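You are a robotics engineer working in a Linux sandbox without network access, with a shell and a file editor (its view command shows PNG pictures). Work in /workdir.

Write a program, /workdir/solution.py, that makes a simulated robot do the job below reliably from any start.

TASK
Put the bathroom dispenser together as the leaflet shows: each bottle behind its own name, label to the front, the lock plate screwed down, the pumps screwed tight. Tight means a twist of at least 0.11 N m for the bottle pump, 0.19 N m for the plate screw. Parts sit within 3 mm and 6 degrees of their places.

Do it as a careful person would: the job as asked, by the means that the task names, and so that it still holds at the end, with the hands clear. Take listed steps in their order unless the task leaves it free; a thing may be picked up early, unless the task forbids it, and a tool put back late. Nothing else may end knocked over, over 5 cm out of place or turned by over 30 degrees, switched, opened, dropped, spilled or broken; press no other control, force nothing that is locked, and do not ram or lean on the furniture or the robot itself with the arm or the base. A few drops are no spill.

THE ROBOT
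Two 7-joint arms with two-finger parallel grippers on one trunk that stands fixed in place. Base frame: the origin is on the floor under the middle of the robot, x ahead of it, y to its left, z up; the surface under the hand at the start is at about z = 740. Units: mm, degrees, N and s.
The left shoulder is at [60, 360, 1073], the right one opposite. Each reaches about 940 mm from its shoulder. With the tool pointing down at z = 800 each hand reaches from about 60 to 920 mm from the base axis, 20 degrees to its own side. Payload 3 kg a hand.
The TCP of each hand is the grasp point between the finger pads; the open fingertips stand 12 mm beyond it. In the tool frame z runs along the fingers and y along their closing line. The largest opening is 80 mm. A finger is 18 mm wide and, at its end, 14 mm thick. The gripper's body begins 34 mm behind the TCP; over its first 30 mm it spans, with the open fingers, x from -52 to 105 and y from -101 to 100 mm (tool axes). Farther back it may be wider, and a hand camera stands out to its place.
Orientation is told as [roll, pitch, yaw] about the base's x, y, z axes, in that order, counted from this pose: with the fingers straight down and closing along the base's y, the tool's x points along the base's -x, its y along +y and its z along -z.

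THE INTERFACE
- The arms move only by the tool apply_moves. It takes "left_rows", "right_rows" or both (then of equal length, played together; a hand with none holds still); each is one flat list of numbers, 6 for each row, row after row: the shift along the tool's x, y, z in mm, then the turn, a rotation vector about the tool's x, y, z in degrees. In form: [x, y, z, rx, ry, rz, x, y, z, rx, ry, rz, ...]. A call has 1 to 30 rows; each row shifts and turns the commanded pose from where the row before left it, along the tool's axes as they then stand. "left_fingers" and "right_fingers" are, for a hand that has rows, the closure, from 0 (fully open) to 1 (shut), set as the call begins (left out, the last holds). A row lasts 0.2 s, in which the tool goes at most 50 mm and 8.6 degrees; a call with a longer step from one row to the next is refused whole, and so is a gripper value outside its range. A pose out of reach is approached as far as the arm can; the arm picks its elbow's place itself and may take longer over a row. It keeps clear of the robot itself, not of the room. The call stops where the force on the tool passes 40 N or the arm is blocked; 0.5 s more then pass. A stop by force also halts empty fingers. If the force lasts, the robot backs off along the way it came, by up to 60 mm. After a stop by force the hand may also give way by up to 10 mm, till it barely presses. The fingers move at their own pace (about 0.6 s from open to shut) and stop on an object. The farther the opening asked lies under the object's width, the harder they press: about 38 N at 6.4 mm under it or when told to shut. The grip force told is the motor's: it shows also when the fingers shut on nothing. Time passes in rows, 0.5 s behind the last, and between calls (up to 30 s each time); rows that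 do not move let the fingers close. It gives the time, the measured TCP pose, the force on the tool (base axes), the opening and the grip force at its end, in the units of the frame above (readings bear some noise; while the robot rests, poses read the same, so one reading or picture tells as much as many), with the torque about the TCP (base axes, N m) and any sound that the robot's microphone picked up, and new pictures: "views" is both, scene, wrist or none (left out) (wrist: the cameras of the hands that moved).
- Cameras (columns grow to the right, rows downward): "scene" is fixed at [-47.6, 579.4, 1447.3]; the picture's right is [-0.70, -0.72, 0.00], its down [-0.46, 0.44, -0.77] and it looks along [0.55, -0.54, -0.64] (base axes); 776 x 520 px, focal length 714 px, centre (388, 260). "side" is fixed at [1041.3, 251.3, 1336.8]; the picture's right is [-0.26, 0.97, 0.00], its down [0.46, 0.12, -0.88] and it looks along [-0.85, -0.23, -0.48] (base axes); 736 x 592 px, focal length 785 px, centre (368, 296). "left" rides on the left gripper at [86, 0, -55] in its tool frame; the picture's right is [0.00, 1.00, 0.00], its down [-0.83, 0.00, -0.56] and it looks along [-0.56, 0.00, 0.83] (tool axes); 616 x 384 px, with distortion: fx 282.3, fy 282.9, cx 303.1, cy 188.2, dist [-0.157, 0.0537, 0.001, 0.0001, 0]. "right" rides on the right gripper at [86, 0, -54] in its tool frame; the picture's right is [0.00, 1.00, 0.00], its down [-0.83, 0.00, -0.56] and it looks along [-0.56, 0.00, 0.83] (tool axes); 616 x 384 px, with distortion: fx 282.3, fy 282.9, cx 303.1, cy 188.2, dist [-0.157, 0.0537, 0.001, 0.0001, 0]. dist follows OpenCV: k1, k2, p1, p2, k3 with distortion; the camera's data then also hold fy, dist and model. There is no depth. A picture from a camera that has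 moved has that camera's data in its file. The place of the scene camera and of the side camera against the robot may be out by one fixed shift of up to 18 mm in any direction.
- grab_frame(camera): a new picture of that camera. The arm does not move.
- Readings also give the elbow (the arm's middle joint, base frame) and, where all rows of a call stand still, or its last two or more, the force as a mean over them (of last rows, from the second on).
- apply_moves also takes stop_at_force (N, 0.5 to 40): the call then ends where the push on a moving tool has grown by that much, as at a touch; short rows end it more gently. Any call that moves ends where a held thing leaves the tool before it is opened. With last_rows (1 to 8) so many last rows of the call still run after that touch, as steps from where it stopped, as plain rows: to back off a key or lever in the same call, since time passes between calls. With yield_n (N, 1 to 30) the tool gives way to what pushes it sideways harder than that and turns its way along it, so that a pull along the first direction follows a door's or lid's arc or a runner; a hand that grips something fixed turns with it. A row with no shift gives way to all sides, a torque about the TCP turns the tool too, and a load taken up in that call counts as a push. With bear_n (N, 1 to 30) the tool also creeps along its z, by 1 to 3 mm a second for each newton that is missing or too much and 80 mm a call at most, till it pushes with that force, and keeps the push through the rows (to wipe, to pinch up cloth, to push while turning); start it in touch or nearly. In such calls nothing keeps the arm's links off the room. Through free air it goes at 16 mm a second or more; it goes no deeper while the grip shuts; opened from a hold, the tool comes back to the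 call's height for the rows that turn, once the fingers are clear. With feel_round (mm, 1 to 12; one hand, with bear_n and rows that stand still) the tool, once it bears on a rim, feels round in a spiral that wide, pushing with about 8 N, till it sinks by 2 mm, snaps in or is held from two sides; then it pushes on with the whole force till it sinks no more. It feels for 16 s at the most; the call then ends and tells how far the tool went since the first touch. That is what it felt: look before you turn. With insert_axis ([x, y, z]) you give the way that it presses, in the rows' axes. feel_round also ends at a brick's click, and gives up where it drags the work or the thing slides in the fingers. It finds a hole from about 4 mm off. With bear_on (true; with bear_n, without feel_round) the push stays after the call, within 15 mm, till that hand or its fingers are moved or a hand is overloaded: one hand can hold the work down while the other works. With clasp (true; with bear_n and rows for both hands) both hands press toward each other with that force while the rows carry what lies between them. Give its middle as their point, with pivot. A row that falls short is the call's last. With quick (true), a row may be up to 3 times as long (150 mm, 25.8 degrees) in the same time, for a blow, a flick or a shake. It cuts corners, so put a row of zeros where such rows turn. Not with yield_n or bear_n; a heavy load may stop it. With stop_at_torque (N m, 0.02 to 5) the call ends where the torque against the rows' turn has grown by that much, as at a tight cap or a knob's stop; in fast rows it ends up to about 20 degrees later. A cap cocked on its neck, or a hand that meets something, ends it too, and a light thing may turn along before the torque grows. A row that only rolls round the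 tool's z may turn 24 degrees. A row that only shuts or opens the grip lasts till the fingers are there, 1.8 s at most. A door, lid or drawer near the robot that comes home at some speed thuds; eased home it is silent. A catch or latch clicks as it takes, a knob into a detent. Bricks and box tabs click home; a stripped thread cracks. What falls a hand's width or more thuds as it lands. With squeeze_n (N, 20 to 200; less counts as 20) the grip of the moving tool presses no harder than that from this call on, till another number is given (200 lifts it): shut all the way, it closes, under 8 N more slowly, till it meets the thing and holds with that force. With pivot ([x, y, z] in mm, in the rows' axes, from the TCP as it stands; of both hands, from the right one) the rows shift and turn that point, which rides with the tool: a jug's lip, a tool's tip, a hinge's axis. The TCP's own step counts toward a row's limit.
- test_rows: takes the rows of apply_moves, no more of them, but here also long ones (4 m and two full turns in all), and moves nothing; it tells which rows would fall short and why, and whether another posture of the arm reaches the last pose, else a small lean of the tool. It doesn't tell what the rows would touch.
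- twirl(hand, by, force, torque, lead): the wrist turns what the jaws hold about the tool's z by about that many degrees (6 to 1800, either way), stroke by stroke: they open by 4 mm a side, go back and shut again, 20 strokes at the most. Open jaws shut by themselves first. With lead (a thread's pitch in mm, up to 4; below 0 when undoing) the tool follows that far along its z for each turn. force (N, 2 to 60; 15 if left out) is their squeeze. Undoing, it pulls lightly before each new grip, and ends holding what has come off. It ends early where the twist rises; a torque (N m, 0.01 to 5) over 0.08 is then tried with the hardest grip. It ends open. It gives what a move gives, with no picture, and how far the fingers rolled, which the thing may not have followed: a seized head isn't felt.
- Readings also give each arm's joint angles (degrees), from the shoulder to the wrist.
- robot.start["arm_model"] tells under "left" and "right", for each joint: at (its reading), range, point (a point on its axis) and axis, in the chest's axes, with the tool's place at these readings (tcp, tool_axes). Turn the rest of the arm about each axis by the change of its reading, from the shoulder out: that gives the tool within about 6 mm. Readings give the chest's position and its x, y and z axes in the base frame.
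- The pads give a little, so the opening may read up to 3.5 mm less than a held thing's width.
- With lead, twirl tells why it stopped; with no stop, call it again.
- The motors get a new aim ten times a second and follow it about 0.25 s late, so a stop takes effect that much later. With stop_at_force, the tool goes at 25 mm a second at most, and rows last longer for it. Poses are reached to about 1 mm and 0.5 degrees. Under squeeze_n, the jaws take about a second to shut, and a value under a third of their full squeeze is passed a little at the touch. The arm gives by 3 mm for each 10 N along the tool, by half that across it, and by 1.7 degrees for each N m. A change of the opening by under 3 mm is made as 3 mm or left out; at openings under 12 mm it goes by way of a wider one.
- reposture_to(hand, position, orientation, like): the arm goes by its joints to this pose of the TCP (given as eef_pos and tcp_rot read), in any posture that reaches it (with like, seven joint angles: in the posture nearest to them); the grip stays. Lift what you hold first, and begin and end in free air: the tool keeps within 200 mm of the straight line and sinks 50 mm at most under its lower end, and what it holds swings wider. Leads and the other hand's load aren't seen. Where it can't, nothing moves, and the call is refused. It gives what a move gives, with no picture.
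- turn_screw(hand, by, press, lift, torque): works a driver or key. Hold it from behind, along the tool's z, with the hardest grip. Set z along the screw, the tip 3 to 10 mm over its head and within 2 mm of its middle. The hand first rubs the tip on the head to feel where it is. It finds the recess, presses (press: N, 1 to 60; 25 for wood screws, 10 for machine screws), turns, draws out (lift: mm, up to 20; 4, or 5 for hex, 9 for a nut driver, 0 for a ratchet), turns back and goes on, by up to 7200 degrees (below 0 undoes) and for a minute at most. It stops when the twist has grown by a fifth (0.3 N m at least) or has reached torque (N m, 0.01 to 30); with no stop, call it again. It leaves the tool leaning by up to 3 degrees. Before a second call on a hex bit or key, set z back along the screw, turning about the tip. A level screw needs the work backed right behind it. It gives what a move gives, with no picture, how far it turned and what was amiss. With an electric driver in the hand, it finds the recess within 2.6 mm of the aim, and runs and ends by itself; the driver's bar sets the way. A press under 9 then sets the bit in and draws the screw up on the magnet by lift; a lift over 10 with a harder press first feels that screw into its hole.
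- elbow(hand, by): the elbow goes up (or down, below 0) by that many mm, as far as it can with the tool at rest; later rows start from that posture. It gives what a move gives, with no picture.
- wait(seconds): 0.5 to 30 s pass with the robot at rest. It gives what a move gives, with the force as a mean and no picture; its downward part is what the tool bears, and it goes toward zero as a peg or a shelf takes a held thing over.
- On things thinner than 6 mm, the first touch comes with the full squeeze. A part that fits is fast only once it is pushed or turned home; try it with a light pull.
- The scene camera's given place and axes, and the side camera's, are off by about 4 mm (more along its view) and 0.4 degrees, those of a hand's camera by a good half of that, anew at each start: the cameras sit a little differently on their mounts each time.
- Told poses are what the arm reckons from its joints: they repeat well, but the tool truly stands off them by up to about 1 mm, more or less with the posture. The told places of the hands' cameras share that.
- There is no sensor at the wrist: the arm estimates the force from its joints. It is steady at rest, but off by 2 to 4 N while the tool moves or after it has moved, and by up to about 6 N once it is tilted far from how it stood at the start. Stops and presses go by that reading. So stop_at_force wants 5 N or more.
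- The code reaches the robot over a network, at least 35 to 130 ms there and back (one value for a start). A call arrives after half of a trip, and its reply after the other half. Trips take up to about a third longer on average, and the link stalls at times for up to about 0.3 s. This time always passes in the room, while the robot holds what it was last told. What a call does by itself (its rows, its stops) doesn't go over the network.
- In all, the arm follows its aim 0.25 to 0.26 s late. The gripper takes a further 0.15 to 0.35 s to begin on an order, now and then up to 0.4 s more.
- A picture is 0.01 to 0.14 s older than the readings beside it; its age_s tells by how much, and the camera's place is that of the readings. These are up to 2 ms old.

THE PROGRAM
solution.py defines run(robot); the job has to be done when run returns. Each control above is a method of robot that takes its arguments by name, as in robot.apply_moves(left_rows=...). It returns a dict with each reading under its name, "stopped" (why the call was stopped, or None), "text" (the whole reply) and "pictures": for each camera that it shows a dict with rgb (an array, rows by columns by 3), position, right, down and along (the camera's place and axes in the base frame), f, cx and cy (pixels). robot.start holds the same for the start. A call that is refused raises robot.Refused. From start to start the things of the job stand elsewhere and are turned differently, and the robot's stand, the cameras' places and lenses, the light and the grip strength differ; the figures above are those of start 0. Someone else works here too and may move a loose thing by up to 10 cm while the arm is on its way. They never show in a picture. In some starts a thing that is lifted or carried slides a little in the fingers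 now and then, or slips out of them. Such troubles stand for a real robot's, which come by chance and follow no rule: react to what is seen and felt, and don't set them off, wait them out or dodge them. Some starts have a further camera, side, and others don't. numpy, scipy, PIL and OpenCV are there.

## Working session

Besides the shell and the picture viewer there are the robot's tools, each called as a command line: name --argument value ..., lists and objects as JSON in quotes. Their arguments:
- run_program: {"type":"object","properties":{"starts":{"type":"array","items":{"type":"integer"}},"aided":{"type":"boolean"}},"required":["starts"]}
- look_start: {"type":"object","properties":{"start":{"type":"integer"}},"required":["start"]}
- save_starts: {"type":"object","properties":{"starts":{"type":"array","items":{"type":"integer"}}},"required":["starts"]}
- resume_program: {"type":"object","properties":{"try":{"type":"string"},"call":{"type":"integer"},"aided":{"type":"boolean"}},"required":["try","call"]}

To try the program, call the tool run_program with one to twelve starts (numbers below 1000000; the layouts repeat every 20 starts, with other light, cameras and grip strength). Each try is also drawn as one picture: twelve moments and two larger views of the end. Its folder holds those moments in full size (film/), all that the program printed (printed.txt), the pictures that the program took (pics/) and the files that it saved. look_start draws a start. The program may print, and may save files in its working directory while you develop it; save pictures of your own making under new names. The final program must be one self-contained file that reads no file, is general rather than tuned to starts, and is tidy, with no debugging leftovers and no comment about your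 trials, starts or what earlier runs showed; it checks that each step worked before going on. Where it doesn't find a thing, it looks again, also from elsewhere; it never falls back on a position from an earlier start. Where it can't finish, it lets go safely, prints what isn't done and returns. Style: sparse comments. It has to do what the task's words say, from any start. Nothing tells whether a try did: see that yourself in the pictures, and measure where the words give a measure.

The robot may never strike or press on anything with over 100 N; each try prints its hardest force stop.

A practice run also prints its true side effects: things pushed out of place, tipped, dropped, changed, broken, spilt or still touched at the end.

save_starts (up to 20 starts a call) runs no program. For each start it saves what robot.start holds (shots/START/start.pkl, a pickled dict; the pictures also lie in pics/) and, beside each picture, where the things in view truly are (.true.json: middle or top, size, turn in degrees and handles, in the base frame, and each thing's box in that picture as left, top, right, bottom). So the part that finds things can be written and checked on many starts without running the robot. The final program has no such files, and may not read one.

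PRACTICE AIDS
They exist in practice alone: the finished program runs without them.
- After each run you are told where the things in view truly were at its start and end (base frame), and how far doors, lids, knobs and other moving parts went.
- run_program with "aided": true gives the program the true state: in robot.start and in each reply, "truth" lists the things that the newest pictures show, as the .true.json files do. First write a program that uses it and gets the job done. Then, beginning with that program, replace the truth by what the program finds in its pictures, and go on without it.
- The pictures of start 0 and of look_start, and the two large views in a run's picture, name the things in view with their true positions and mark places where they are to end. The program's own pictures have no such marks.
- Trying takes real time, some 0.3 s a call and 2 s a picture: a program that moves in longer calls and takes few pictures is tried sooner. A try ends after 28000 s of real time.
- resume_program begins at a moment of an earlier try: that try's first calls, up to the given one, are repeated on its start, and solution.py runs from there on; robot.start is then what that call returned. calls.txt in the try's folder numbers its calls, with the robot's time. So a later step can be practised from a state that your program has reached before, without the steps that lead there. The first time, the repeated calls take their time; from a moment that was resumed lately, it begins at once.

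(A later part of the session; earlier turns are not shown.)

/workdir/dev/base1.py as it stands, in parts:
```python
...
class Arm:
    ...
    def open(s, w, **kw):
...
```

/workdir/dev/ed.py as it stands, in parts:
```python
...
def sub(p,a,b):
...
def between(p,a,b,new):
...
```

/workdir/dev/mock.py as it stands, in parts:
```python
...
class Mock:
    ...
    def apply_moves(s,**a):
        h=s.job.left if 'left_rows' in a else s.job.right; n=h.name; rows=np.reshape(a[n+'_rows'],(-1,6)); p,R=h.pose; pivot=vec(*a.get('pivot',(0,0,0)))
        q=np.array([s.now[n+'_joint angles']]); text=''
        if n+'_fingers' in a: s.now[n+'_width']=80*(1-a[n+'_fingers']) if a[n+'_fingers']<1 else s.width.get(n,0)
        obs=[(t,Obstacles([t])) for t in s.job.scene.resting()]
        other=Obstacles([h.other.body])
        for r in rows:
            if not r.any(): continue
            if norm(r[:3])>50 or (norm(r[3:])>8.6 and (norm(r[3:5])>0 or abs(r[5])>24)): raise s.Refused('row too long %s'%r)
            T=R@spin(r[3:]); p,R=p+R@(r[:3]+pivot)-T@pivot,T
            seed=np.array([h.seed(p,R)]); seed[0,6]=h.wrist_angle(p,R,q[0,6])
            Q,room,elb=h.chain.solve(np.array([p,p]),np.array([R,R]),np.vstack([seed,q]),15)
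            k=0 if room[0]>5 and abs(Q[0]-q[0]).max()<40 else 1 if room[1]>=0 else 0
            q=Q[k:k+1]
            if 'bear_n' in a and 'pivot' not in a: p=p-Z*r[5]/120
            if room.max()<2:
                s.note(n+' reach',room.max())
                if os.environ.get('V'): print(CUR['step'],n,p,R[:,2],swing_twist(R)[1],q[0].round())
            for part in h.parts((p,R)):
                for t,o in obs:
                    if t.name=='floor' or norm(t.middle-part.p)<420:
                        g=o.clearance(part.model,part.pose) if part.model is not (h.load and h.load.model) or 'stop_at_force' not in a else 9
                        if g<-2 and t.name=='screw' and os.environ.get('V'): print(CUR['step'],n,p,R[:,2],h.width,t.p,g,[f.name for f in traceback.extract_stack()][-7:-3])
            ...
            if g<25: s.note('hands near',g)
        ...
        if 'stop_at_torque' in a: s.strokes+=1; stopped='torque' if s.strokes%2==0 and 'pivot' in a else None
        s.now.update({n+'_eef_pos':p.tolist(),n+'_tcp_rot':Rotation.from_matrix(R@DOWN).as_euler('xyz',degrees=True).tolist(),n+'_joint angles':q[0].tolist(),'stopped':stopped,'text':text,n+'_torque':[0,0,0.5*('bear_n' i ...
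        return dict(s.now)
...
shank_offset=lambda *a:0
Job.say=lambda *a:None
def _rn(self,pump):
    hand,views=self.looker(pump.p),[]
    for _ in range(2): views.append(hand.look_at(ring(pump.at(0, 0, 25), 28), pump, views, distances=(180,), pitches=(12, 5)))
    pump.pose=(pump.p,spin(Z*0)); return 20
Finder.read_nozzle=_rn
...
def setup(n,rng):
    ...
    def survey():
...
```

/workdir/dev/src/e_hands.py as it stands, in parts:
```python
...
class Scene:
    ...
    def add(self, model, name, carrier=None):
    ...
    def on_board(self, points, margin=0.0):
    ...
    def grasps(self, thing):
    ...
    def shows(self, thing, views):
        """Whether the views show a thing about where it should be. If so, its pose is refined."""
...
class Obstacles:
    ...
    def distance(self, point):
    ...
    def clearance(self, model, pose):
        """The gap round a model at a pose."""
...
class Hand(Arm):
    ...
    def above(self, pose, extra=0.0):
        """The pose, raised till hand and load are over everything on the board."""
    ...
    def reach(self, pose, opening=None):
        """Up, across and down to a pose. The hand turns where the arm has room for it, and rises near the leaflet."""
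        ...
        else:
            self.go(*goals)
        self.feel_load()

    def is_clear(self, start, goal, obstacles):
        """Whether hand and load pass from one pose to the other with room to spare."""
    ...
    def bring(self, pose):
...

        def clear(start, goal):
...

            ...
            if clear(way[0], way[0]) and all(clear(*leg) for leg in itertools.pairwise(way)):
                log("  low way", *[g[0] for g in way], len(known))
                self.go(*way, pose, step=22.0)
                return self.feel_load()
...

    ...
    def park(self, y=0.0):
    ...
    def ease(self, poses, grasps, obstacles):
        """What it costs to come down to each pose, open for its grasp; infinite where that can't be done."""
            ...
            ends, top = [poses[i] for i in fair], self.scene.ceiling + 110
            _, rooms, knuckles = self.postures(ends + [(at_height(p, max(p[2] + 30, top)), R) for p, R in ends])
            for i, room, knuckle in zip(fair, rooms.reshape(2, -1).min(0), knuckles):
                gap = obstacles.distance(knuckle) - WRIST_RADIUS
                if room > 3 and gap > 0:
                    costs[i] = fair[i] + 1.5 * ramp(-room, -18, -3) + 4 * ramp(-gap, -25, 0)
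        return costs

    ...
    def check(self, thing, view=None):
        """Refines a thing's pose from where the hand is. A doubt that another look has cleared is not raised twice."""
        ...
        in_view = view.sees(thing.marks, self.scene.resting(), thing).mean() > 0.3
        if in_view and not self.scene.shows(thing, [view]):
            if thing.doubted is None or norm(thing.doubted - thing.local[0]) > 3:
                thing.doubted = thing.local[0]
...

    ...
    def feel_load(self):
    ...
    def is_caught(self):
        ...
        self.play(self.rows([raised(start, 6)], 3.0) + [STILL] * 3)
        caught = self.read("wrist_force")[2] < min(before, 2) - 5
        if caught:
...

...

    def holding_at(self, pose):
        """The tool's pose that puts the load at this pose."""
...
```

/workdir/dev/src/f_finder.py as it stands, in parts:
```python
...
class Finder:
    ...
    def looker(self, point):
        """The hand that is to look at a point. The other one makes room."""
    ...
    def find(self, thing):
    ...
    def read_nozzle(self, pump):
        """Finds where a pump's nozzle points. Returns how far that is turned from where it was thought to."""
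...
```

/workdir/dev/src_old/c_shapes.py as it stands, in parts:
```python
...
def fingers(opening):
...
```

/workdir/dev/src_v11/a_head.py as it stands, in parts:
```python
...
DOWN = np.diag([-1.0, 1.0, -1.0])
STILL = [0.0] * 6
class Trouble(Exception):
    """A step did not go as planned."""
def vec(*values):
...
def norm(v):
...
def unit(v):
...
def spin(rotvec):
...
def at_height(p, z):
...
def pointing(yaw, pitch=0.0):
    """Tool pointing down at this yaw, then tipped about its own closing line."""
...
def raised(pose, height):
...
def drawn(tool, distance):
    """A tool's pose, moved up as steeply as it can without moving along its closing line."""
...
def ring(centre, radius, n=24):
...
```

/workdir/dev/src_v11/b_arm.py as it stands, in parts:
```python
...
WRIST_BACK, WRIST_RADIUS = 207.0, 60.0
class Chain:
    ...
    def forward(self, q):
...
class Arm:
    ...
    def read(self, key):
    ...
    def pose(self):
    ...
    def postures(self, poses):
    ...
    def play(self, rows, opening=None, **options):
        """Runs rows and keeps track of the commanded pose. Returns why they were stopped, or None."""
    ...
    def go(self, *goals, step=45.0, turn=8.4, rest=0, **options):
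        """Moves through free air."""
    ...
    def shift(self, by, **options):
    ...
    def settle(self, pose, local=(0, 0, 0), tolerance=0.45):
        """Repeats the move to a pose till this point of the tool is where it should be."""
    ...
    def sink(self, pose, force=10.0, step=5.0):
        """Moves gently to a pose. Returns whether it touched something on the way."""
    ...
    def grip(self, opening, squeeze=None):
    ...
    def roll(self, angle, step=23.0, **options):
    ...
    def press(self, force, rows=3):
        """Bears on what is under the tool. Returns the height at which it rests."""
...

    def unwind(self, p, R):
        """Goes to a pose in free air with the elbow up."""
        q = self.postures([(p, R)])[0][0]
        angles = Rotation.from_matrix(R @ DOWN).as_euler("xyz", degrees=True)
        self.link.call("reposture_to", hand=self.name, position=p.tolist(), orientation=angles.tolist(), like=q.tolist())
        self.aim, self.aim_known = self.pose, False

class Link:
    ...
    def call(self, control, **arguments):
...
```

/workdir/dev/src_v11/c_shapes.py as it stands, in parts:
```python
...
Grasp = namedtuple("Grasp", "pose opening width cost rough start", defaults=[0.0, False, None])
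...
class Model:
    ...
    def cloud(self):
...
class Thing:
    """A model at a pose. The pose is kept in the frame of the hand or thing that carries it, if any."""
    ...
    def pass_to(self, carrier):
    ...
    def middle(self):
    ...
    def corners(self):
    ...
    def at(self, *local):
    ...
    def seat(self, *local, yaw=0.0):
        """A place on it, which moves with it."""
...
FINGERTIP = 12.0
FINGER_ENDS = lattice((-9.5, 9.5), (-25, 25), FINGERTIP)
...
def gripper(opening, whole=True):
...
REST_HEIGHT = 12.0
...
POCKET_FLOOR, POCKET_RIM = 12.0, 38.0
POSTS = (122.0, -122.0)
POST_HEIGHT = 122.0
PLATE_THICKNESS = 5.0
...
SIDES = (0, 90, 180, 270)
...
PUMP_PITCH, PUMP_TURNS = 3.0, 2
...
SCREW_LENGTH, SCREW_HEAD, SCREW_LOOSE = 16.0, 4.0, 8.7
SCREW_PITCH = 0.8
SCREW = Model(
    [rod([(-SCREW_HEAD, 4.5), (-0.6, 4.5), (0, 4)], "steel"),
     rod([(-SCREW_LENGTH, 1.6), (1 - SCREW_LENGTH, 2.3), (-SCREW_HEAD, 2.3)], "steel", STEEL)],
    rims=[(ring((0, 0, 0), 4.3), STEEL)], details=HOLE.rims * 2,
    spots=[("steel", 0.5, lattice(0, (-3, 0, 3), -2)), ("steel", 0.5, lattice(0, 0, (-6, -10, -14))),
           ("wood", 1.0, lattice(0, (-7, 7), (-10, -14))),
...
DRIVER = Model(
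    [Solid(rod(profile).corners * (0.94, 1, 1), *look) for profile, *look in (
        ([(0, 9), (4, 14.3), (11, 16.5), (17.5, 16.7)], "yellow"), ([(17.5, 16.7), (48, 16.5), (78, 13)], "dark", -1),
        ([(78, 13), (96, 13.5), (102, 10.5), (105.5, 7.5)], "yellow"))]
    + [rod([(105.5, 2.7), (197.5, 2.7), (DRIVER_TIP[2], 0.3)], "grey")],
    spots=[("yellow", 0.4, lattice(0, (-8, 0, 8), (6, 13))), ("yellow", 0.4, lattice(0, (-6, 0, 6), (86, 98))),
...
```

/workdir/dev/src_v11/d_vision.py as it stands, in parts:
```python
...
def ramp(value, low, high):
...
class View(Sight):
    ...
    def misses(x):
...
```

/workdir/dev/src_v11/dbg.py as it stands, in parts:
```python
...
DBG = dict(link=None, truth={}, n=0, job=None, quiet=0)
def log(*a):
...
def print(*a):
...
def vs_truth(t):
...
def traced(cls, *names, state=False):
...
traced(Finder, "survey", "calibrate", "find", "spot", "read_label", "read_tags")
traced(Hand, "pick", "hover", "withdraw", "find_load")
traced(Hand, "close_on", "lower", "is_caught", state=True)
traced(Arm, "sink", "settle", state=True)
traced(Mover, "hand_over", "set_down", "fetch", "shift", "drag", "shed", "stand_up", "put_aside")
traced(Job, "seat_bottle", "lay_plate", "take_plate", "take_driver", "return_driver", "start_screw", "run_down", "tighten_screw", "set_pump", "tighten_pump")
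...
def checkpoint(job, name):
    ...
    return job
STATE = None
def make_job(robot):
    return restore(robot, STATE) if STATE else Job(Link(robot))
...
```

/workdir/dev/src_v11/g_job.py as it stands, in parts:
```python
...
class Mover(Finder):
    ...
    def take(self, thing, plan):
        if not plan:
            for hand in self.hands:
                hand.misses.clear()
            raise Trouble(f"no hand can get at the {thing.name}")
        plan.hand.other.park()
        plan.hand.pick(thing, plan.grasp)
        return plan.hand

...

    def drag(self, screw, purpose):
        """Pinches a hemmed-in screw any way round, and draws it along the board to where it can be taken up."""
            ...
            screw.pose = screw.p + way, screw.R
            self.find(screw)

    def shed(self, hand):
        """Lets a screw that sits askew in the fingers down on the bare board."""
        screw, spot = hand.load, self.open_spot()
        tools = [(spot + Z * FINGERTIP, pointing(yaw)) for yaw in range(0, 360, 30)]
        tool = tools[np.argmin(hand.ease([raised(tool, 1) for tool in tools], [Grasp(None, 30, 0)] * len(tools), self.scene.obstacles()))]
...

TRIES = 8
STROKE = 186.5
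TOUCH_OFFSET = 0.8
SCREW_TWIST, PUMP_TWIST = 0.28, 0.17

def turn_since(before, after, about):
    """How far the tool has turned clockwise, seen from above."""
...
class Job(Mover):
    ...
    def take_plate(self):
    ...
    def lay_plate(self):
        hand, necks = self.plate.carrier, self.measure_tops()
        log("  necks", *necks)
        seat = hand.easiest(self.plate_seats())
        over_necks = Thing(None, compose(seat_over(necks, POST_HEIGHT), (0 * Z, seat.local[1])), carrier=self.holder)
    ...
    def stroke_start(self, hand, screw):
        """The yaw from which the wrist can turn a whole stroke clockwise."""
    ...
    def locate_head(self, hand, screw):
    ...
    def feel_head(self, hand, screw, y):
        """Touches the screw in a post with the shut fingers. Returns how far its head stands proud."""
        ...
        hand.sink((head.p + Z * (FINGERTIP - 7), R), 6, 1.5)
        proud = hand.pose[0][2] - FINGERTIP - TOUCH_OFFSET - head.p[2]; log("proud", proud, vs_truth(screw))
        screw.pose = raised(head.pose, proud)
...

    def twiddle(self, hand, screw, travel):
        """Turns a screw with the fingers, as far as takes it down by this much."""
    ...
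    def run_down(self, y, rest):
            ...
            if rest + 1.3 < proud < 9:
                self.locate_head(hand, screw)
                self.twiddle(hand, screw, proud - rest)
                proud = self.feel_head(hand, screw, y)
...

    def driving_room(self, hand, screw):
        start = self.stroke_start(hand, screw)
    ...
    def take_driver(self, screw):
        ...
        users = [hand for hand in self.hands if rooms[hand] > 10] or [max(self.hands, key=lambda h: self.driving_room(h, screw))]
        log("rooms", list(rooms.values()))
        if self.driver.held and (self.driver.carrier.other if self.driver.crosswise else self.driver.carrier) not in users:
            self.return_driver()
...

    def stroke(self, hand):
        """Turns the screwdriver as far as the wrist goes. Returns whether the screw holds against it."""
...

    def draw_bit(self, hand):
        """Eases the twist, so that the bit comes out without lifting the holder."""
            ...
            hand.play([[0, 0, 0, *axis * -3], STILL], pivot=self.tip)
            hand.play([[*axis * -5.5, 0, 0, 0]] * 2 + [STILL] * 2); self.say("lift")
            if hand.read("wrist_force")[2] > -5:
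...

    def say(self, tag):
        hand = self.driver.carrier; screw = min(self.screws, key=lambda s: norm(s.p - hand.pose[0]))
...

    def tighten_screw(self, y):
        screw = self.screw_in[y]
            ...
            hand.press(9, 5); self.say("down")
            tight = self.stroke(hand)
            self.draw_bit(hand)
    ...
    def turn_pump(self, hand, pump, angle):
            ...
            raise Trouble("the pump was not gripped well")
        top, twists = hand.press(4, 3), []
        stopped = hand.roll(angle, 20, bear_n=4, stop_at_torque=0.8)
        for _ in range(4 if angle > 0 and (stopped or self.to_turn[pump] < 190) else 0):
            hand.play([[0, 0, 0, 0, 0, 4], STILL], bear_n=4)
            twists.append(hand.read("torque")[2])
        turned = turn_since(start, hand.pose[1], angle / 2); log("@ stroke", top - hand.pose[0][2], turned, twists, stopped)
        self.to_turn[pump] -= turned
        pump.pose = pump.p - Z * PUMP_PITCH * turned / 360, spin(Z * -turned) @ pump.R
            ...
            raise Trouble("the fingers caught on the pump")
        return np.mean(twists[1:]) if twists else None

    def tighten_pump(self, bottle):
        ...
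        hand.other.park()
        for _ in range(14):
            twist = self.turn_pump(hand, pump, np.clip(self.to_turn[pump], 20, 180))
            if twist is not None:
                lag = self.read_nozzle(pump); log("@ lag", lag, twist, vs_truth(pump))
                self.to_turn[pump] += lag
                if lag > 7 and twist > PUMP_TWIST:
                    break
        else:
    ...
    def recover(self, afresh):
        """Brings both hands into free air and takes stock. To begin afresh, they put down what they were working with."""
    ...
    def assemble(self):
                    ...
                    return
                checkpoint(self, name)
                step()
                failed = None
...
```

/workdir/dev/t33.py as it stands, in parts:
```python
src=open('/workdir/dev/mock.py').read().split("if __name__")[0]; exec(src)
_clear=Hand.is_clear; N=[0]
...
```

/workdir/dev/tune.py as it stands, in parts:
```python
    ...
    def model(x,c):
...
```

```bash
cd /workdir; python3 - <<'E'
exec(open('/workdir/dev/ed.py').read())
# --- sweep replaces drag
between('g_job.py','    def drag(self','    def shed(self','''    def pushers(self, thing, way):
        """The costs of pushing a thing this way with the shut fingers, and the poses from which they start."""
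        itself, ahead, ground = Obstacles([thing]), unit(way), thing.corners[:, 2].min()
        levels = (0.8,) if thing in self.screws else (2, REST_HEIGHT + 3)
        for turn, lean, level, aside in itertools.product(SIDES, (0, 20, -20, 40, -40), levels, (0, -6, 6)):
            R = pointing(heading(way) + turn, lean)
            ends = FINGER_ENDS @ R.T
            edge = ends[ends[:, 2] < ends[:, 2].min() + 1].mean(0)
            p = at_height(thing.middle + aside * np.cross(Z, ahead), ground + level) - edge
            backs = (back for back in range(0, 200, 4) if itself.clearance(gripper(0), (p - back * ahead, R)) > 3)
            back = next(backs, 0)
            if back:
                yield abs(lean) / 20 + level / 10 + abs(aside) / 5, (p - back * ahead, R)

    def sweep(self, thing, purpose):
        """Pushes a hemmed-in thing along the board to where there is more room."""
        scene, obstacles, shut = self.scene, self.scene.obstacles(thing), Grasp(None, 0, 0)
        tall = obstacles.cloud[obstacles.cloud[:, 2] > scene.floor + 45, :2]
        least = min(0, obstacles.clearance(thing.model, raised(thing.pose, 2)) - 1.5)
        lengthwise = unit(at_height(thing.R[:, 2] + 1e-6, 0))
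        options = []
        for ahead in (lengthwise, -lengthwise, *ring(0 * Z, 1, 16) @ self.holder.R.T):
            for length in range(10, 161, 10):
                end = Thing(thing.model, raised((thing.p + length * ahead, thing.R), 2))
                gap = obstacles.clearance(thing.model, end.pose)
                if gap < least or scene.on_board(end.corners, -8).mean() < scene.on_board(thing.corners, -8).mean():
                    break
                if length in (30, 60, 100, 160):
                    room = min(120, np.linalg.norm(tall - end.middle[:2], axis=1).min())
                    stuck = not self.plan(thing, purpose, (thing.p + length * ahead, thing.R))
                    options.append((length / 40 - room / 25 - gap / 10 + 6 * stuck, length * ahead))
        best = np.inf, None, None, None
        for base, way in sorted(options, key=lambda option: option[0]):
            pushers = [(cost, (p, R)) for cost, (p, R) in (self.pushers(thing, way) if base < best[0] - 2 else ())
                       if all(obstacles.clearance(gripper(0), (p + share * way, R)) > 1.5 for share in np.linspace(0, 1, 9))]
            for hand in (hand for hand in self.hands if pushers and not hand.load):
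                costs = base + vec(*(cost for cost, _ in pushers))
                for share in (0, 1):
                    costs += hand.ease([(p + share * way, R) for _, (p, R) in pushers], [shut] * len(pushers), obstacles) / 2
                best = min(best, (costs.min(), hand, pushers[costs.argmin()][1], way), key=lambda entry: entry[0])
        if best[1]:
            best[1].push(thing, *best[2:])
            self.find(thing)

''')
sub('g_job.py','''        if not plan:
            if thing in self.screws:
                self.drag(thing, purpose)
            else:
                self.shift(thing, purpose)
            plan = self.plan(thing, purpose)
        return''','''        for help_out in (self.shift, self.sweep)[thing in self.screws:]:
            if not plan:
                help_out(thing, purpose)
                plan = self.plan(thing, purpose)
        return''')
sub('e_hands.py','''    def holding_at(self, pose):''','''    def push(self, thing, start, way):
        """Pushes a thing along with the shut fingers."""
        over = drawn(start, thing.corners[:, 2].max() + 25 - start[0][2])
        self.misses.append(start)
        self.other.park()
        self.reach(self.above(over), 0)
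        self.check(thing)
        self.go(over)
        self.settle(over)
        if self.sink(raised(start, 6)) or self.sink(start, 6, 1.5) and self.pose[0][2] > start[0][2] + 3:
            raise Trouble(f"the fingers met something on their way to the {thing.name}")
        level = max(start[0][2], self.pose[0][2] + 0.4)
        self.sink((at_height(start[0] + way + 4 * unit(way), level), start[1]), 15)
        thing.pose = thing.p + at_height(self.pose[0] - start[0], 0) - 4 * unit(way), thing.R
        self.go((self.aim[0] - 3 * unit(way), start[1]), drawn(self.aim, 20), step=8.0)
        self.go(self.above(self.aim))

    def holding_at(self, pose):''')
# --- posture
sub('b_arm.py','''    def unwind(self, p, R):
        """Goes to a pose in free air with the elbow up."""
        q = self.postures([(p, R)])[0][0]
        angles = Rotation.from_matrix(R @ DOWN).as_euler("xyz", degrees=True)
        self.link.call("reposture_to", hand=self.name, position=p.tolist(), orientation=angles.tolist(), like=q.tolist())
''','''    def nudge(self, pivot=Z, **options):
        """Turns a little, clockwise about the line to the pivot. Returns the torque that is then read."""
        self.play([[0, 0, 0, *3.5 * unit(pivot)], STILL, STILL], pivot=pivot, **options)
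        return self.read("torque")[2]

    def idle_torque(self, pivot=Z):
        """What a nudge reads when nothing resists."""
        return np.mean([self.nudge(pivot) for _ in range(4)])

    def raise_elbow(self):
        """Undoes the sag that long turns of the wrist leave in the arm."""
        elbow = self.chain.forward(np.radians(self.postures([self.aim])[0]))[2][0, 3]
        sag = elbow[2] - self.read("elbow")[2]
        if sag > 60:
            with suppress(Trouble):
                self.link.call("elbow", hand=self.name, by=float(sag))
            self.aim, self.aim_known = self.pose, False

    def unwind(self, p, R):
        """Goes to a pose in free air with the elbow up."""
        q, M = self.postures([(p, R)])[0][0], R @ DOWN
        angles = [heading(M[2, :0:-1]), heading((norm(M[:2, 0]), -M[2, 0])), heading(M[:, 0])]
        self.link.call("reposture_to", hand=self.name, position=p.tolist(), orientation=angles, like=q.tolist())
''')
sub('e_hands.py','''            self.go(*goals)
        self.feel_load()
''','''            self.go(*goals)
        self.raise_elbow()
        self.feel_load()
''')
sub('e_hands.py','''            _, rooms, knuckles = self.postures(ends + [(at_height(p, max(p[2] + 30, top)), R) for p, R in ends])
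            for i, room, knuckle in zip(fair, rooms.reshape(2, -1).min(0), knuckles):
                gap = obstacles.distance(knuckle) - WRIST_RADIUS
                if room > 3 and gap > 0:
                    costs[i] = fair[i] + 1.5 * ramp(-room, -18, -3) + 4 * ramp(-gap, -25, 0)''','''            joints, rooms, knuckles = self.postures(ends + [(at_height(p, max(p[2] + 30, top)), R) for p, R in ends])
            for i, q, room, knuckle in zip(fair, joints, rooms.reshape(2, -1).min(0), knuckles):
                gap = obstacles.distance(knuckle) - WRIST_RADIUS
                if room > 3 and gap > 0:
                    costs[i] = fair[i] + 1.5 * ramp(-room, -18, -3) + 4 * ramp(-gap, -25, 0) + 1.5 * ramp(-q[5], -25, -5)''')
# --- check: a jump is a doubt
sub('e_hands.py','''        if in_view and not self.scene.shows(thing, [view]):
            if thing.doubted''','''        if in_view and not (self.scene.shows(thing, [view]) and (thing.held or norm(thing.p - p) < 25)):
            thing.match, thing.pose = match, (p, R)
            if thing.doubted''')
sub('e_hands.py','''< min(before, 2) - 5''','''< np.clip(before, -1, 2) - 5''')
sub('e_hands.py','''                log("  low way", *[g[0] for g in way], len(known))
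''','')
# --- screws
sub('g_job.py','''        self.find(screw)
        post = max(POSTS) if screw.fallen else y
''','''        self.find(screw)
        if screw.carrier is self.plate and abs(screw.local[0][1] - y) < 9:
            self.screw_in[y], self.proud[screw] = screw, np.inf
            return
        post = max(POSTS) if screw.fallen else y
''')
sub('g_job.py','''; log("proud", proud, vs_truth(screw))''','')
between('g_job.py','    def twiddle(self','    def driving_room','''    def twiddle(self, hand, screw, travel, leaning):
        """Turns a screw with the fingers, as far as takes it down by this much. One that leans is first pinched straight."""
        (p, R), lead = (screw.p + Z * SCREW.grasps[0].pose[0][2], hand.aim[1]), SCREW_PITCH * STROKE / 360
        lowest = self.plate.at(0, 0, PLATE_THICKNESS)[2] + FINGERTIP + TOUCH_OFFSET + 0.6
        hand.settle((p + Z * 12, R))
        if hand.sink((at_height(p, max(p[2], lowest)), R)):
            raise Trouble("the fingers met something on their way to the screw")
        for turn in (90, -90) * 2 * leaning:
            hand.grip(0, 20)
            hand.grip(20)
            hand.roll(turn)
        for z in np.maximum(lowest, p[2] - np.arange(0, travel, lead)):
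            hand.settle((at_height(p, z), R), tolerance=0.6)
            if hand.grip(0, 20) < 6:
                break
            hand.play([[0, 0, min(1.5, z - lowest), 0, 0, 0]])
            hand.roll(STROKE)
            hand.grip(20)
            hand.play([[0, 0, -3, 0, 0, 0]])
            hand.roll(-STROKE)
        hand.grip(20)
        hand.go((p + Z * 15, R), step=8.0)

    def run_down(self, y, rest):
        """Turns a screw in till its head is felt to be no more than this far above the plate."""
        screw = self.screw_in[y]
        hand = self.looker(screw.p)
        hand.reach((screw.p + Z * 30, pointing(self.stroke_start(hand, screw))), 20)
        proud = self.feel_head(hand, screw, y)
        for _ in range(4):
            if rest + 1.3 < proud < 10:
                leaning = int(proud > SCREW_LOOSE - SCREW_HEAD + 1.6)
                if not leaning:
                    self.locate_head(hand, screw)
                self.twiddle(hand, screw, 0.5 if leaning else proud - rest, leaning)
                proud = self.feel_head(hand, screw, y)
        if not -2.5 < proud <= rest + 1.3:
            del self.screw_in[y]
            screw.found, screw.phantoms = False, [self.plate.at(0, y, PLATE_THICKNESS)] * bool(proud < 0)
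            raise Trouble("the screw does not go down its thread")
        self.proud[screw] = rest

''')
sub('g_job.py','''        log("rooms", list(rooms.values()))
''','')
sub('g_job.py','''        log("  necks", *necks)
''','')
between('g_job.py','    def stroke(self','    def draw_bit','''    def stroke(self, hand, idle):
        """Turns the screwdriver as far as the wrist goes. Returns whether the screw holds against it."""
        start, row = hand.pose[1], [0, 0, 0, *6.2 * unit(self.tip)]
        for _ in range(3):
            rows = int((STROKE - turn_since(start, hand.pose[1], STROKE / 2)) / 6.2)
            if rows < 2 or not hand.play([row] * rows, pivot=self.tip, bear_n=9, stop_at_torque=0.35):
                break
            twists = [0]
            while len(twists) < 6:
                twists.append(hand.nudge(self.tip, bear_n=9) - idle)
                if np.mean(twists[-2:]) > SCREW_TWIST:
                    return True
        return False

''')
sub('g_job.py','; self.say("lift")','')
between('g_job.py','    def say(self','    def tighten_screw','')
for t in ('plate','over','down'): sub('g_job.py','; self.say("%s")'%t,'')
sub('g_job.py','''        self.locate_head(hand, screw)
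        hand.settle(at(screw.p + beside + Z * 2), self.tip)''','''        idle = hand.idle_torque(self.tip)
        self.locate_head(hand, screw)
        hand.settle(at(screw.p + beside + Z * 2), self.tip)''')
sub('g_job.py','self.stroke(hand)','self.stroke(hand, idle)')
sub('g_job.py','''        top, twists = hand.press(4, 3), []
        stopped = hand.roll(angle, 20, bear_n=4, stop_at_torque=0.8)
        for _ in range(4 if angle > 0 and (stopped or self.to_turn[pump] < 190) else 0):
            hand.play([[0, 0, 0, 0, 0, 4], STILL], bear_n=4)
            twists.append(hand.read("torque")[2])
        turned = turn_since(start, hand.pose[1], angle / 2); log("@ stroke", top - hand.pose[0][2], turned, twists, stopped)
''','''        hand.press(4, 3)
        stopped = hand.roll(angle, 20, bear_n=4, stop_at_torque=0.8)
        at_end = angle > 0 and (stopped or self.to_turn[pump] < 190)
        twists = [hand.nudge(bear_n=4) for _ in range(5 if at_end else 0)]
        turned = turn_since(start, hand.pose[1], angle / 2)
''')
sub('g_job.py','''        return np.mean(twists[1:]) if twists else None''','''        return np.mean(twists[2:]) - hand.idle_torque() if at_end else None''')
sub('g_job.py','''        for _ in range(14):
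            twist''','''        for _ in range(10):
            twist''')
sub('g_job.py','''                lag = self.read_nozzle(pump); log("@ lag", lag, twist, vs_truth(pump))
                self.to_turn[pump] += lag
''','''                lag = self.read_nozzle(pump)
                self.to_turn[pump] += lag
                pump.pose = raised(pump.pose, PUMP_PITCH * lag / 360)
''')
sub('g_job.py','''                checkpoint(self, name)
''','')
sub('g_job.py','TRIES = 8','TRIES = 10')
sub('g_job.py','SCREW_TWIST, PUMP_TWIST = 0.28, 0.17','SCREW_TWIST, PUMP_TWIST = 0.3, 0.16')
sub('dbg.py','"shift", "drag",','"shift", "sweep",')
sub('dbg.py','traced(Hand, "pick", "hover",','traced(Hand, "pick", "push", "hover",')
sub('dbg.py','''STATE = None
''','''_pending = Job.pending
def _pe(self):
    for name, step in _pending(self):
        yield name, (lambda name=name, step=step: (checkpoint(self, name), step()))
Job.pending = _pe
def after(cls, name, fn):
    f = getattr(cls, name)
    def g(self, *a, **k):
        r = f(self, *a, **k); fn(self, r, *a); return r
    setattr(cls, name, g)
after(Job, "feel_head", lambda j, r, h, s, y: log("proud %.1f" % r, vs_truth(s)))
after(Job, "turn_pump", lambda j, r, h, p, a: log("@ stroke", h.name[0], "%.0f left %.0f" % (a, j.to_turn[p]), r if r is None else "twist %.2f" % r))
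after(Finder, "read_nozzle", lambda j, r, p: log("@ lag %.1f" % r, vs_truth(p)))
after(Job, "stroke", lambda j, r, h, idle: log("@ drive", h.name[0], r, "idle %.2f" % idle, vs_truth(min(j.screws, key=lambda s: norm(s.p - h.pose[0])))))
after(Arm, "nudge", lambda h, r, *a: log("@ nudge %.2f" % r))
_re = Arm.raise_elbow
def _r(self):
    n, q, e = DBG.get("calls"), self.read("joint angles"), self.read("elbow"); _re(self)
    if DBG.get("calls") != n: log("@ elbow", self.name, np.round(q), e[2], "->", np.round(self.read("joint angles")), self.read("elbow")[2])
Arm.raise_elbow = _r
_go = Arm.go
def _g(self, *goals, **k):
    if k.get("step") == 22.0: log("  low way", *[g[0] for g in goals])
    return _go(self, *goals, **k)
Arm.go = _g
STATE = None
''')
E
grep -n "log(\|st(\|vs_truth\|say(" dev/src/[a-g]_*.py | grep -v "list(\|ghost(\|easiest(\|dist(" ; python3 - <<'E'
import numpy as np
from scipy.spatial.transform import Rotation
def heading(v): return float(np.degrees(np.arctan2(v[1], v[0])))
for a in ([10,20,30],[-100,-60,170]):
    M=Rotation.from_euler('xyz',a,degrees=True).as_matrix(); print([heading(M[2, :0:-1]), heading((np.linalg.norm(M[:2, 0]), -M[2, 0])), heading(M[:, 0])])
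E
sed -n 95,187p dev/src/c_shapes.py; cat dev/lab.py | head -20
```

```text
dev/src/a_head.py:67:def swing_twist(R):
dev/src/b_arm.py:73:        return near + wrap(self.side * (swing_twist(R)[1] - self.bearing(p, R)) - near)
dev/src/b_arm.py:92:        (s0, t0), (s1, t1) = swing_twist(R0), swing_twist(R1)
dev/src/d_vision.py:5:# log(green / red) and log(blue / green), counted from the board's wood
dev/src/d_vision.py:94:        logs = np.log(smooth / lens.wood)
dev/src/d_vision.py:292:        logs = np.log(sample(view.rgb, pixels))
dev/src/f_finder.py:128:    def can_rest(self, thing, others):
dev/src/f_finder.py:164:                        norm(thing.p - pose[0]) < 12 if thing.carrier else self.can_rest(thing, others)):
dev/src/g_job.py:285:    return about + wrap(swing_twist(before)[1] - swing_twist(after)[1] - about)
[10.0, 20.0, 29.999999999999996]
[-99.99999999999999, -59.99999999999999, 170.0]
        self.match, self.doubted, self.phantoms = 0.0, None, []

    @property
    def pose(self):
        return compose(self.carrier.pose, self.local) if self.carrier else self.local

    @pose.setter
    def pose(self, pose):
        self.local = compose(inverse(self.carrier.pose), pose) if self.carrier else pose

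    def pass_to(self, carrier):
        pose, self.carrier = self.pose, carrier
        self.pose = pose

    @property
    def held(self):
        return isinstance(self.carrier, Arm)

    @property
    def crosswise(self):
        return self.held and self.carrier.grasp.rough

    def rides_on(self, other):
        return isinstance(self.carrier, Thing) and (self.carrier is other or self.carrier.rides_on(other))

    @property
    def p(self):
        return self.pose[0]

    @property
    def R(self):
        return self.pose[1]

    @property
    def yaw(self):
        return heading(self.R[:, 0])

    @property
    def roll(self):
        """The way down, as an angle about its own axis."""
        return heading(self.R.T @ -Z)

    @property
    def lies(self):
        return abs(self.R[2, 2]) < 0.7

    @property
    def fallen(self):
        """Whether it has to be stood up before it can be used."""
        return self.crosswise if self.held else bool(self.R[2, 2] < 0.9)

    @property
    def tipped(self):
        """Whether it rests on its side, and is to be gripped across."""
        return bool(self.fallen and self.model.sides)

    @property
    def middle(self):
        return carry(self.pose, self.model.middle)

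    @property
    def corners(self):
        return carry(self.pose, self.model.corners)

    @property
    def marks(self):
        """A few points all over it."""
        cloud = self.model.cloud
        return carry(self.pose, cloud[np.linspace(0, len(cloud) - 1, 40).astype(int)])

    @property
    def suspect(self):
        """Whether it is at a place where a closer look has missed it before."""
        return any(norm(self.middle - phantom) < 8 for phantom in self.phantoms)

    @property
    def doubles(self):
        poses = [] if self.carrier else [compose(self.pose, double) for double in self.model.doubles]
        return [pose for pose in poses if self.lies or pose[1][2, 2] > 0]

    def at(self, *local):
        return carry(self.pose, vec(*local))

    def seat(self, *local, yaw=0.0):
        """A place on it, which moves with it."""
        return Thing(None, upright(local, yaw), carrier=self)

    def contains(self, points, depth):
        local = carry(inverse(self.pose), points)
        return any(solid.distance(local).min() < -depth for solid in self.model.solids)

    def hides(self, origin, points, grow=0.0):
        back = inverse(self.pose)
# offline bench: loads the sources and the views and fits that a dev run saved
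import os; os.environ['OMP_NUM_THREADS']='1'; os.environ['OPENBLAS_NUM_THREADS']='1'
import glob, pickle, sys, time
import numpy as np
np.set_printoptions(suppress=True, precision=2, linewidth=220)
SRC = sorted(glob.glob('/workdir/dev/src/[a-z]_*.py'))
exec(compile(''.join(open(f).read() for f in SRC), 'src', 'exec'), globals())
def model_of(name):
    if name.endswith(' bottle'): return BOTTLES[name[:-7]]
    return {'board': BOARD, 'stands': FIXTURES, 'leaflet': LEAFLET, 'holder': HOLDER, 'lock plate': PLATE, 'screwdriver': DRIVER, 'screw': SCREW, 'pump': PUMP, 'post': POST_TOP, 'neck': MOUTH, 'screw hole': HOLE}[name]
def rundir(r): return sorted(glob.glob(f'/workdir/runs/{r}*'))[-1] if '_' in str(r) else sorted(glob.glob(f'/workdir/runs/*_start{r}'))[-1]
def fits(run):
    out = []
    with open(rundir(run) + '/fits.pkl', 'rb') as f:
        while True:
            try: out.append(pickle.load(f))
            except EOFError: return out
def load(run, n, error=None, subject=None):
    d = pickle.load(open(f'{rundir(run)}/v{n:03d}.pkl', 'rb')); pic = dict(d['pic'], rgb=cv2.imread(f'{rundir(run)}/v{n:03d}.png')[:, :, ::-1].copy())
    lens = Lens(pic, d['tool']); lens.mount, lens.wood, lens.error = d['mount'], d['wood'], d['error'] if error is None else error
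```

```bash
cd /workdir; python3 - <<'E'
s=open('dev/mock.py').read()
s=s.replace("Job.say=lambda *a:None\n","").replace("[0,0,0.5*('bear_n' in a)]})","[0,0,0.5*('bear_n' in a)],n+'_elbow':[0,0,2000]})")
s=s.replace("    pump.pose=(pump.p,spin(Z*0)); return 20","    if not pump.fallen: pump.pose=(pump.p,spin(Z*0))\n    return 20")
open('dev/mock.py','w').write(s)
E
cat > dev/mc.py <<'E'
# mc.py KIND N SEED [-v]: random resting poses of a dropped thing; can the step still be done (kinematic mock)?
import sys; ARGS=sys.argv[1:]; __name__='mc'
exec(open('/workdir/dev/mock.py').read())
import builtins, contextlib, io
USED=[]
for name in ('shift','sweep','stand_up'):
    def w(f,name=name):
        def g(self,t,*a):
            p=t.p; r=f(self,t,*a); USED.append(name[:2]+('' if norm(p-t.p)>1 else '-')); return r
        return g
    setattr(Mover,name,w(getattr(Mover,name)))
def state(kind,n,rng):
    m,job=setup(n,rng); job.survey(); H=job.holder
    order=sorted(job.bottles,key=job.pocket.get); order=[order[0],order[2],order[1]]
    k=rng.integers(3) if kind=='bottle' else 2+rng.integers(2) if kind=='plate' else 3
    for b in order[:k]: b.pose=H.seat(0,job.pocket[b],POCKET_FLOOR).pose; b.pass_to(H); job.done.add(b)
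    if kind=='bottle':
        if k==2: job.take_plate()
        return m,job,order[k],partial(job.seat_bottle,order[k])
    if kind=='plate': return m,job,job.plate,job.take_plate
    job.plate.pose=H.seat(0,0,POST_HEIGHT).pose; job.plate.pass_to(H); job.done.add(job.plate)
    for s,y in list(zip(job.screws,POSTS[::-1]))[:1 if kind=='screw' else 2]:
        s.carrier=None; s.pose=job.plate.seat(0,y,9).pose; s.pass_to(job.plate); job.screw_in[y]=s; job.proud[s]=0
    if kind=='screw': job.screws[1].carrier=None; return m,job,job.screws[1],partial(job.start_screw,POSTS[0])
    if kind=='driver': job.driver_home=Thing(DRIVER,job.driver.pose); return m,job,job.driver,partial(job.take_driver,job.screws[0])
    job.done.update(job.screws)
    for p,b in zip(job.pumps[:2],order[:2]): p.carrier=None; p.pose=b.seat(0,0,137).pose; p.pass_to(b); job.pump_on[b]=p
    job.pumps[2].carrier=None; return m,job,job.pumps[2],partial(job.set_pump,order[2])
def case(kind,seed):
    rng=np.random.default_rng(seed); n=int(rng.integers(20)); m,job,t,step=state(kind,n,rng)
    obs=job.scene.obstacles(t); stances=[s for s in t.model.stances if (s[0][2,2]<0.7 or kind=='plate') and abs(s[1]+(t.model.corners@s[0][2]).min())<3]
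    while 1:
        tilt,h,_=stances[rng.integers(len(stances))]
        R=spin(Z*rng.uniform(0,360))@tilt
        c=job.board.at(rng.normal(-15,65),rng.normal({'pump':-120,'bottle':80,'screw':60}.get(kind,0),130),0)
        t.pose=(at_height(c-R@t.model.middle,750+h),R)
        if job.scene.on_board(t.middle[None],-8).all() and job.scene.on_board(t.corners,20).all() and obs.clearance(t.model,raised(t.pose,1))>0: break
    where='L%-2d %s yaw %.0f'%(n,(t.middle-job.board.p)[:2].round(),heading(t.R[:,2] if t.lies else t.R[:,0]))
    USED.clear(); why=''; t0=time.time(); m.seen.clear()
    for i in range(4):
        try: step(); why=''; break
        except Trouble as e:
            why=str(e); job.recover(False)
    bad='; '.join('%s %.0f'%(k[1],v[0]) for k,v in m.seen.items() if 'load hits stands' not in k[1] and 'near' not in k[1] and v[0]<-1)
    return why,'%d %s %s %.0fs %s %s'%(seed,where,' '.join(USED),time.time()-t0,why,bad),bool(bad)
if len(ARGS)>2:
    kind,N,seed=ARGS[0],int(ARGS[1]),int(ARGS[2]); fails=0; sw=0
    for s in range(seed,seed+N):
        why,line,bad=case(kind,s); fails+=bool(why); sw+='sw ' in line
        if why or bad or '-v' in ARGS: print(line,flush=True)
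    print(kind,'fails',fails,'of',N,'sweeps',sw)
E
(timeout 560 python3 dev/mc.py driver 40 0 > /tmp/m1.txt 2>&1 & timeout 560 python3 dev/mc.py screw 40 0 > /tmp/m2.txt 2>&1; wait); cut -c1-200 /tmp/m1.txt /tmp/m2.txt
```

```text
Traceback (most recent call last):
  File "/workdir/dev/mc.py", line 49, in <module>
    why,line,bad=case(kind,s); fails+=bool(why); sw+='sw ' in line
                 ~~~~^^^^^^^^
  File "/workdir/dev/mc.py", line 41, in case
    try: step(); why=''; break
         ~~~~^^
  File "<string>", line 79, in g
  File "src", line 2330, in take_driver
  File "src", line 2040, in fetch
  File "/workdir/dev/mc.py", line 9, in g
    p=t.p; r=f(self,t,*a); USED.append(name[:2]+('' if norm(p-t.p)>1 else '-')); return r
             ~^^^^^^^^^^^
  File "src", line 1973, in shift
  File "src", line 1763, in find
  File "src", line 1772, in look_for
  File "src", line 1772, in <genexpr>
  File "src", line 1736, in spot
  File "src", line 1730, in guesses
  File "src", line 844, in search
  File "src", line 837, in layer
AttributeError: 'Sight' object has no attribute 'open_area'
src:234: UserWarning: Gimbal lock detected. Setting third angle to zero since it is not possible to uniquely determine all angles.
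0 L17 [ -8. -10.] yaw 15 sw sw sw 18s  right hand hits screw -7
2 L16 [ -42. -257.] yaw 107 sw- sw- sw- sw- 28s no hand can get at the screw 
3 L16 [ 12. -14.] yaw 85 sw sw sw sw 37s no hand can get at the screw right hand hits screw -3
4 L14 [ 93. 146.] yaw -176 sw- sw- sw- sw- 23s no hand can get at the screw 
5 L13 [-31. 115.] yaw -69 sw 5s  right hand hits screw -5
6 L8  [ 73. 145.] yaw -117 sw- sw- sw- sw- 27s no hand can get at the screw 
7 L18 [-33. -56.] yaw -37 sw 5s  left hand hits screw -4
8 L14 [-27. -64.] yaw -47 sw 5s  left hand hits screw -6
9 L8  [-123.  145.] yaw 103 sw 2s  left hand hits screw -2
10 L15 [ 2. 28.] yaw -62 sw sw sw sw 20s no hand can get at the screw right hand hits screw -5
12 L12 [ 33. 154.] yaw -19 sw 8s  right hand hits screw -5
14 L3  [-117. -320.] yaw 130 sw- sw- sw- sw- 31s no hand can get at the screw 
17 L14 [ -50. -104.] yaw 58 sw sw 8s  right hand hits screw -2
19 L11 [ 12. -20.] yaw -27 sw sw sw sw 30s no hand can get at the screw right hand hits screw -2
20 L17 [  6. 114.] yaw 44 sw 5s  right hand hits screw -2
23 L0  [ -19. -241.] yaw -129 sw- sw- sw- sw- 37s no hand can get at the screw 
26 L17 [ 87. 233.] yaw 24 sw 5s  left hand hits screw -7
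27 L0  [-26.  35.] yaw -25 sw 6s  right hand hits screw -3
30 L2  [-78.  32.] yaw 154 sw 7s  left hand hits screw -1
31 L10 [35. 93.] yaw 170 sw- sw- sw- sw- 24s no hand can get at the screw 
32 L17 [ 27. -25.] yaw 136 sw- sw- sw- sw- 23s no hand can get at the screw 
33 L17 [ -12. -144.] yaw -33 sw sw- sw- sw- 33s no hand can get at the screw left hand hits screw -7
34 L1  [-29.  68.] yaw 174 sw 4s  left hand hits screw -7
35 L2  [ 60. 156.] yaw 165 sw sw- sw- sw- 27s no hand can get at the screw left hand hits screw -5
37 L3  [-100.  146.] yaw -122 sw- sw- sw- sw- 3s no hand can get at the screw 
39 L19 [ -3. -53.] yaw -166 sw 5s  left hand hits screw -2
screw fails 13 of 40 sweeps 18
```

```bash
cd /workdir; ls dev dev/src; wc -l dev/src/*.py; cat dev/mk.sh; cat dev/e14.py
```

```text
dev:
base0.py
base1.py
ck.py
e1.py
e10.py
e11.py
e12.py
e13.py
e14.py
e15.py
e16.py
e17.py
e18.py
e19.py
e2.py
e20.py
e3.py
e4.py
e5.py
e6.py
e7.py
e8.py
e9.py
ed.py
k1.py
kin.py
lab.py
lg.sh
mc.py
mk.sh
mock.py
mont.py
pumps.pkl
res.sh
show.py
src
src_old
src_v10
src_v11
src_v2
src_v3
src_v4
src_v5
src_v6
src_v7
src_v8
src_v9
sum.sh
t1.py
t10.py
t11.py
t12.py
t13.py
t14.py
t15.py
t16.py
t17.py
t18.py
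t19.py
t2.py
t20.py
t21.py
t22.py
t23.py
t24.py
t25.py
t26.py
t27.py
t28.py
t29.py
t3.py
t30.py
t31.py
t32.py
t33.py
t34.py
t35.py
t36.py
t37.py
t38.py
t39.py
t4.py
t40.py
t41.py
t5.py
t6.py
t7.py
t8.py
t9.py
tune.py
vt.py

dev/src:
a_head.py
b_arm.py
c_shapes.py
d_vision.py
dbg.py
e_hands.py
f_finder.py
g_job.py
   108 dev/src/a_head.py
   215 dev/src/b_arm.py
   357 dev/src/c_shapes.py
   352 dev/src/d_vision.py
   165 dev/src/dbg.py
   549 dev/src/e_hands.py
   244 dev/src/f_finder.py
   752 dev/src/g_job.py
  2742 total
#!/bin/bash
# builds solution.py: sources, then the given extra files
cd /workdir; cat dev/src/[a-z]_*.py "$@" > solution.py; python3 -m py_compile solution.py && wc -l solution.py
def run(robot):
    job = make_job(robot)
    try:
        job.assemble()
    except Exception:
        log(traceback.format_exc()); _print(traceback.format_exc()[-200:])
    left = [name for name, _ in job.pending()]
    if left: print("Not done:", left[0], len(left)); job.give_up()
```

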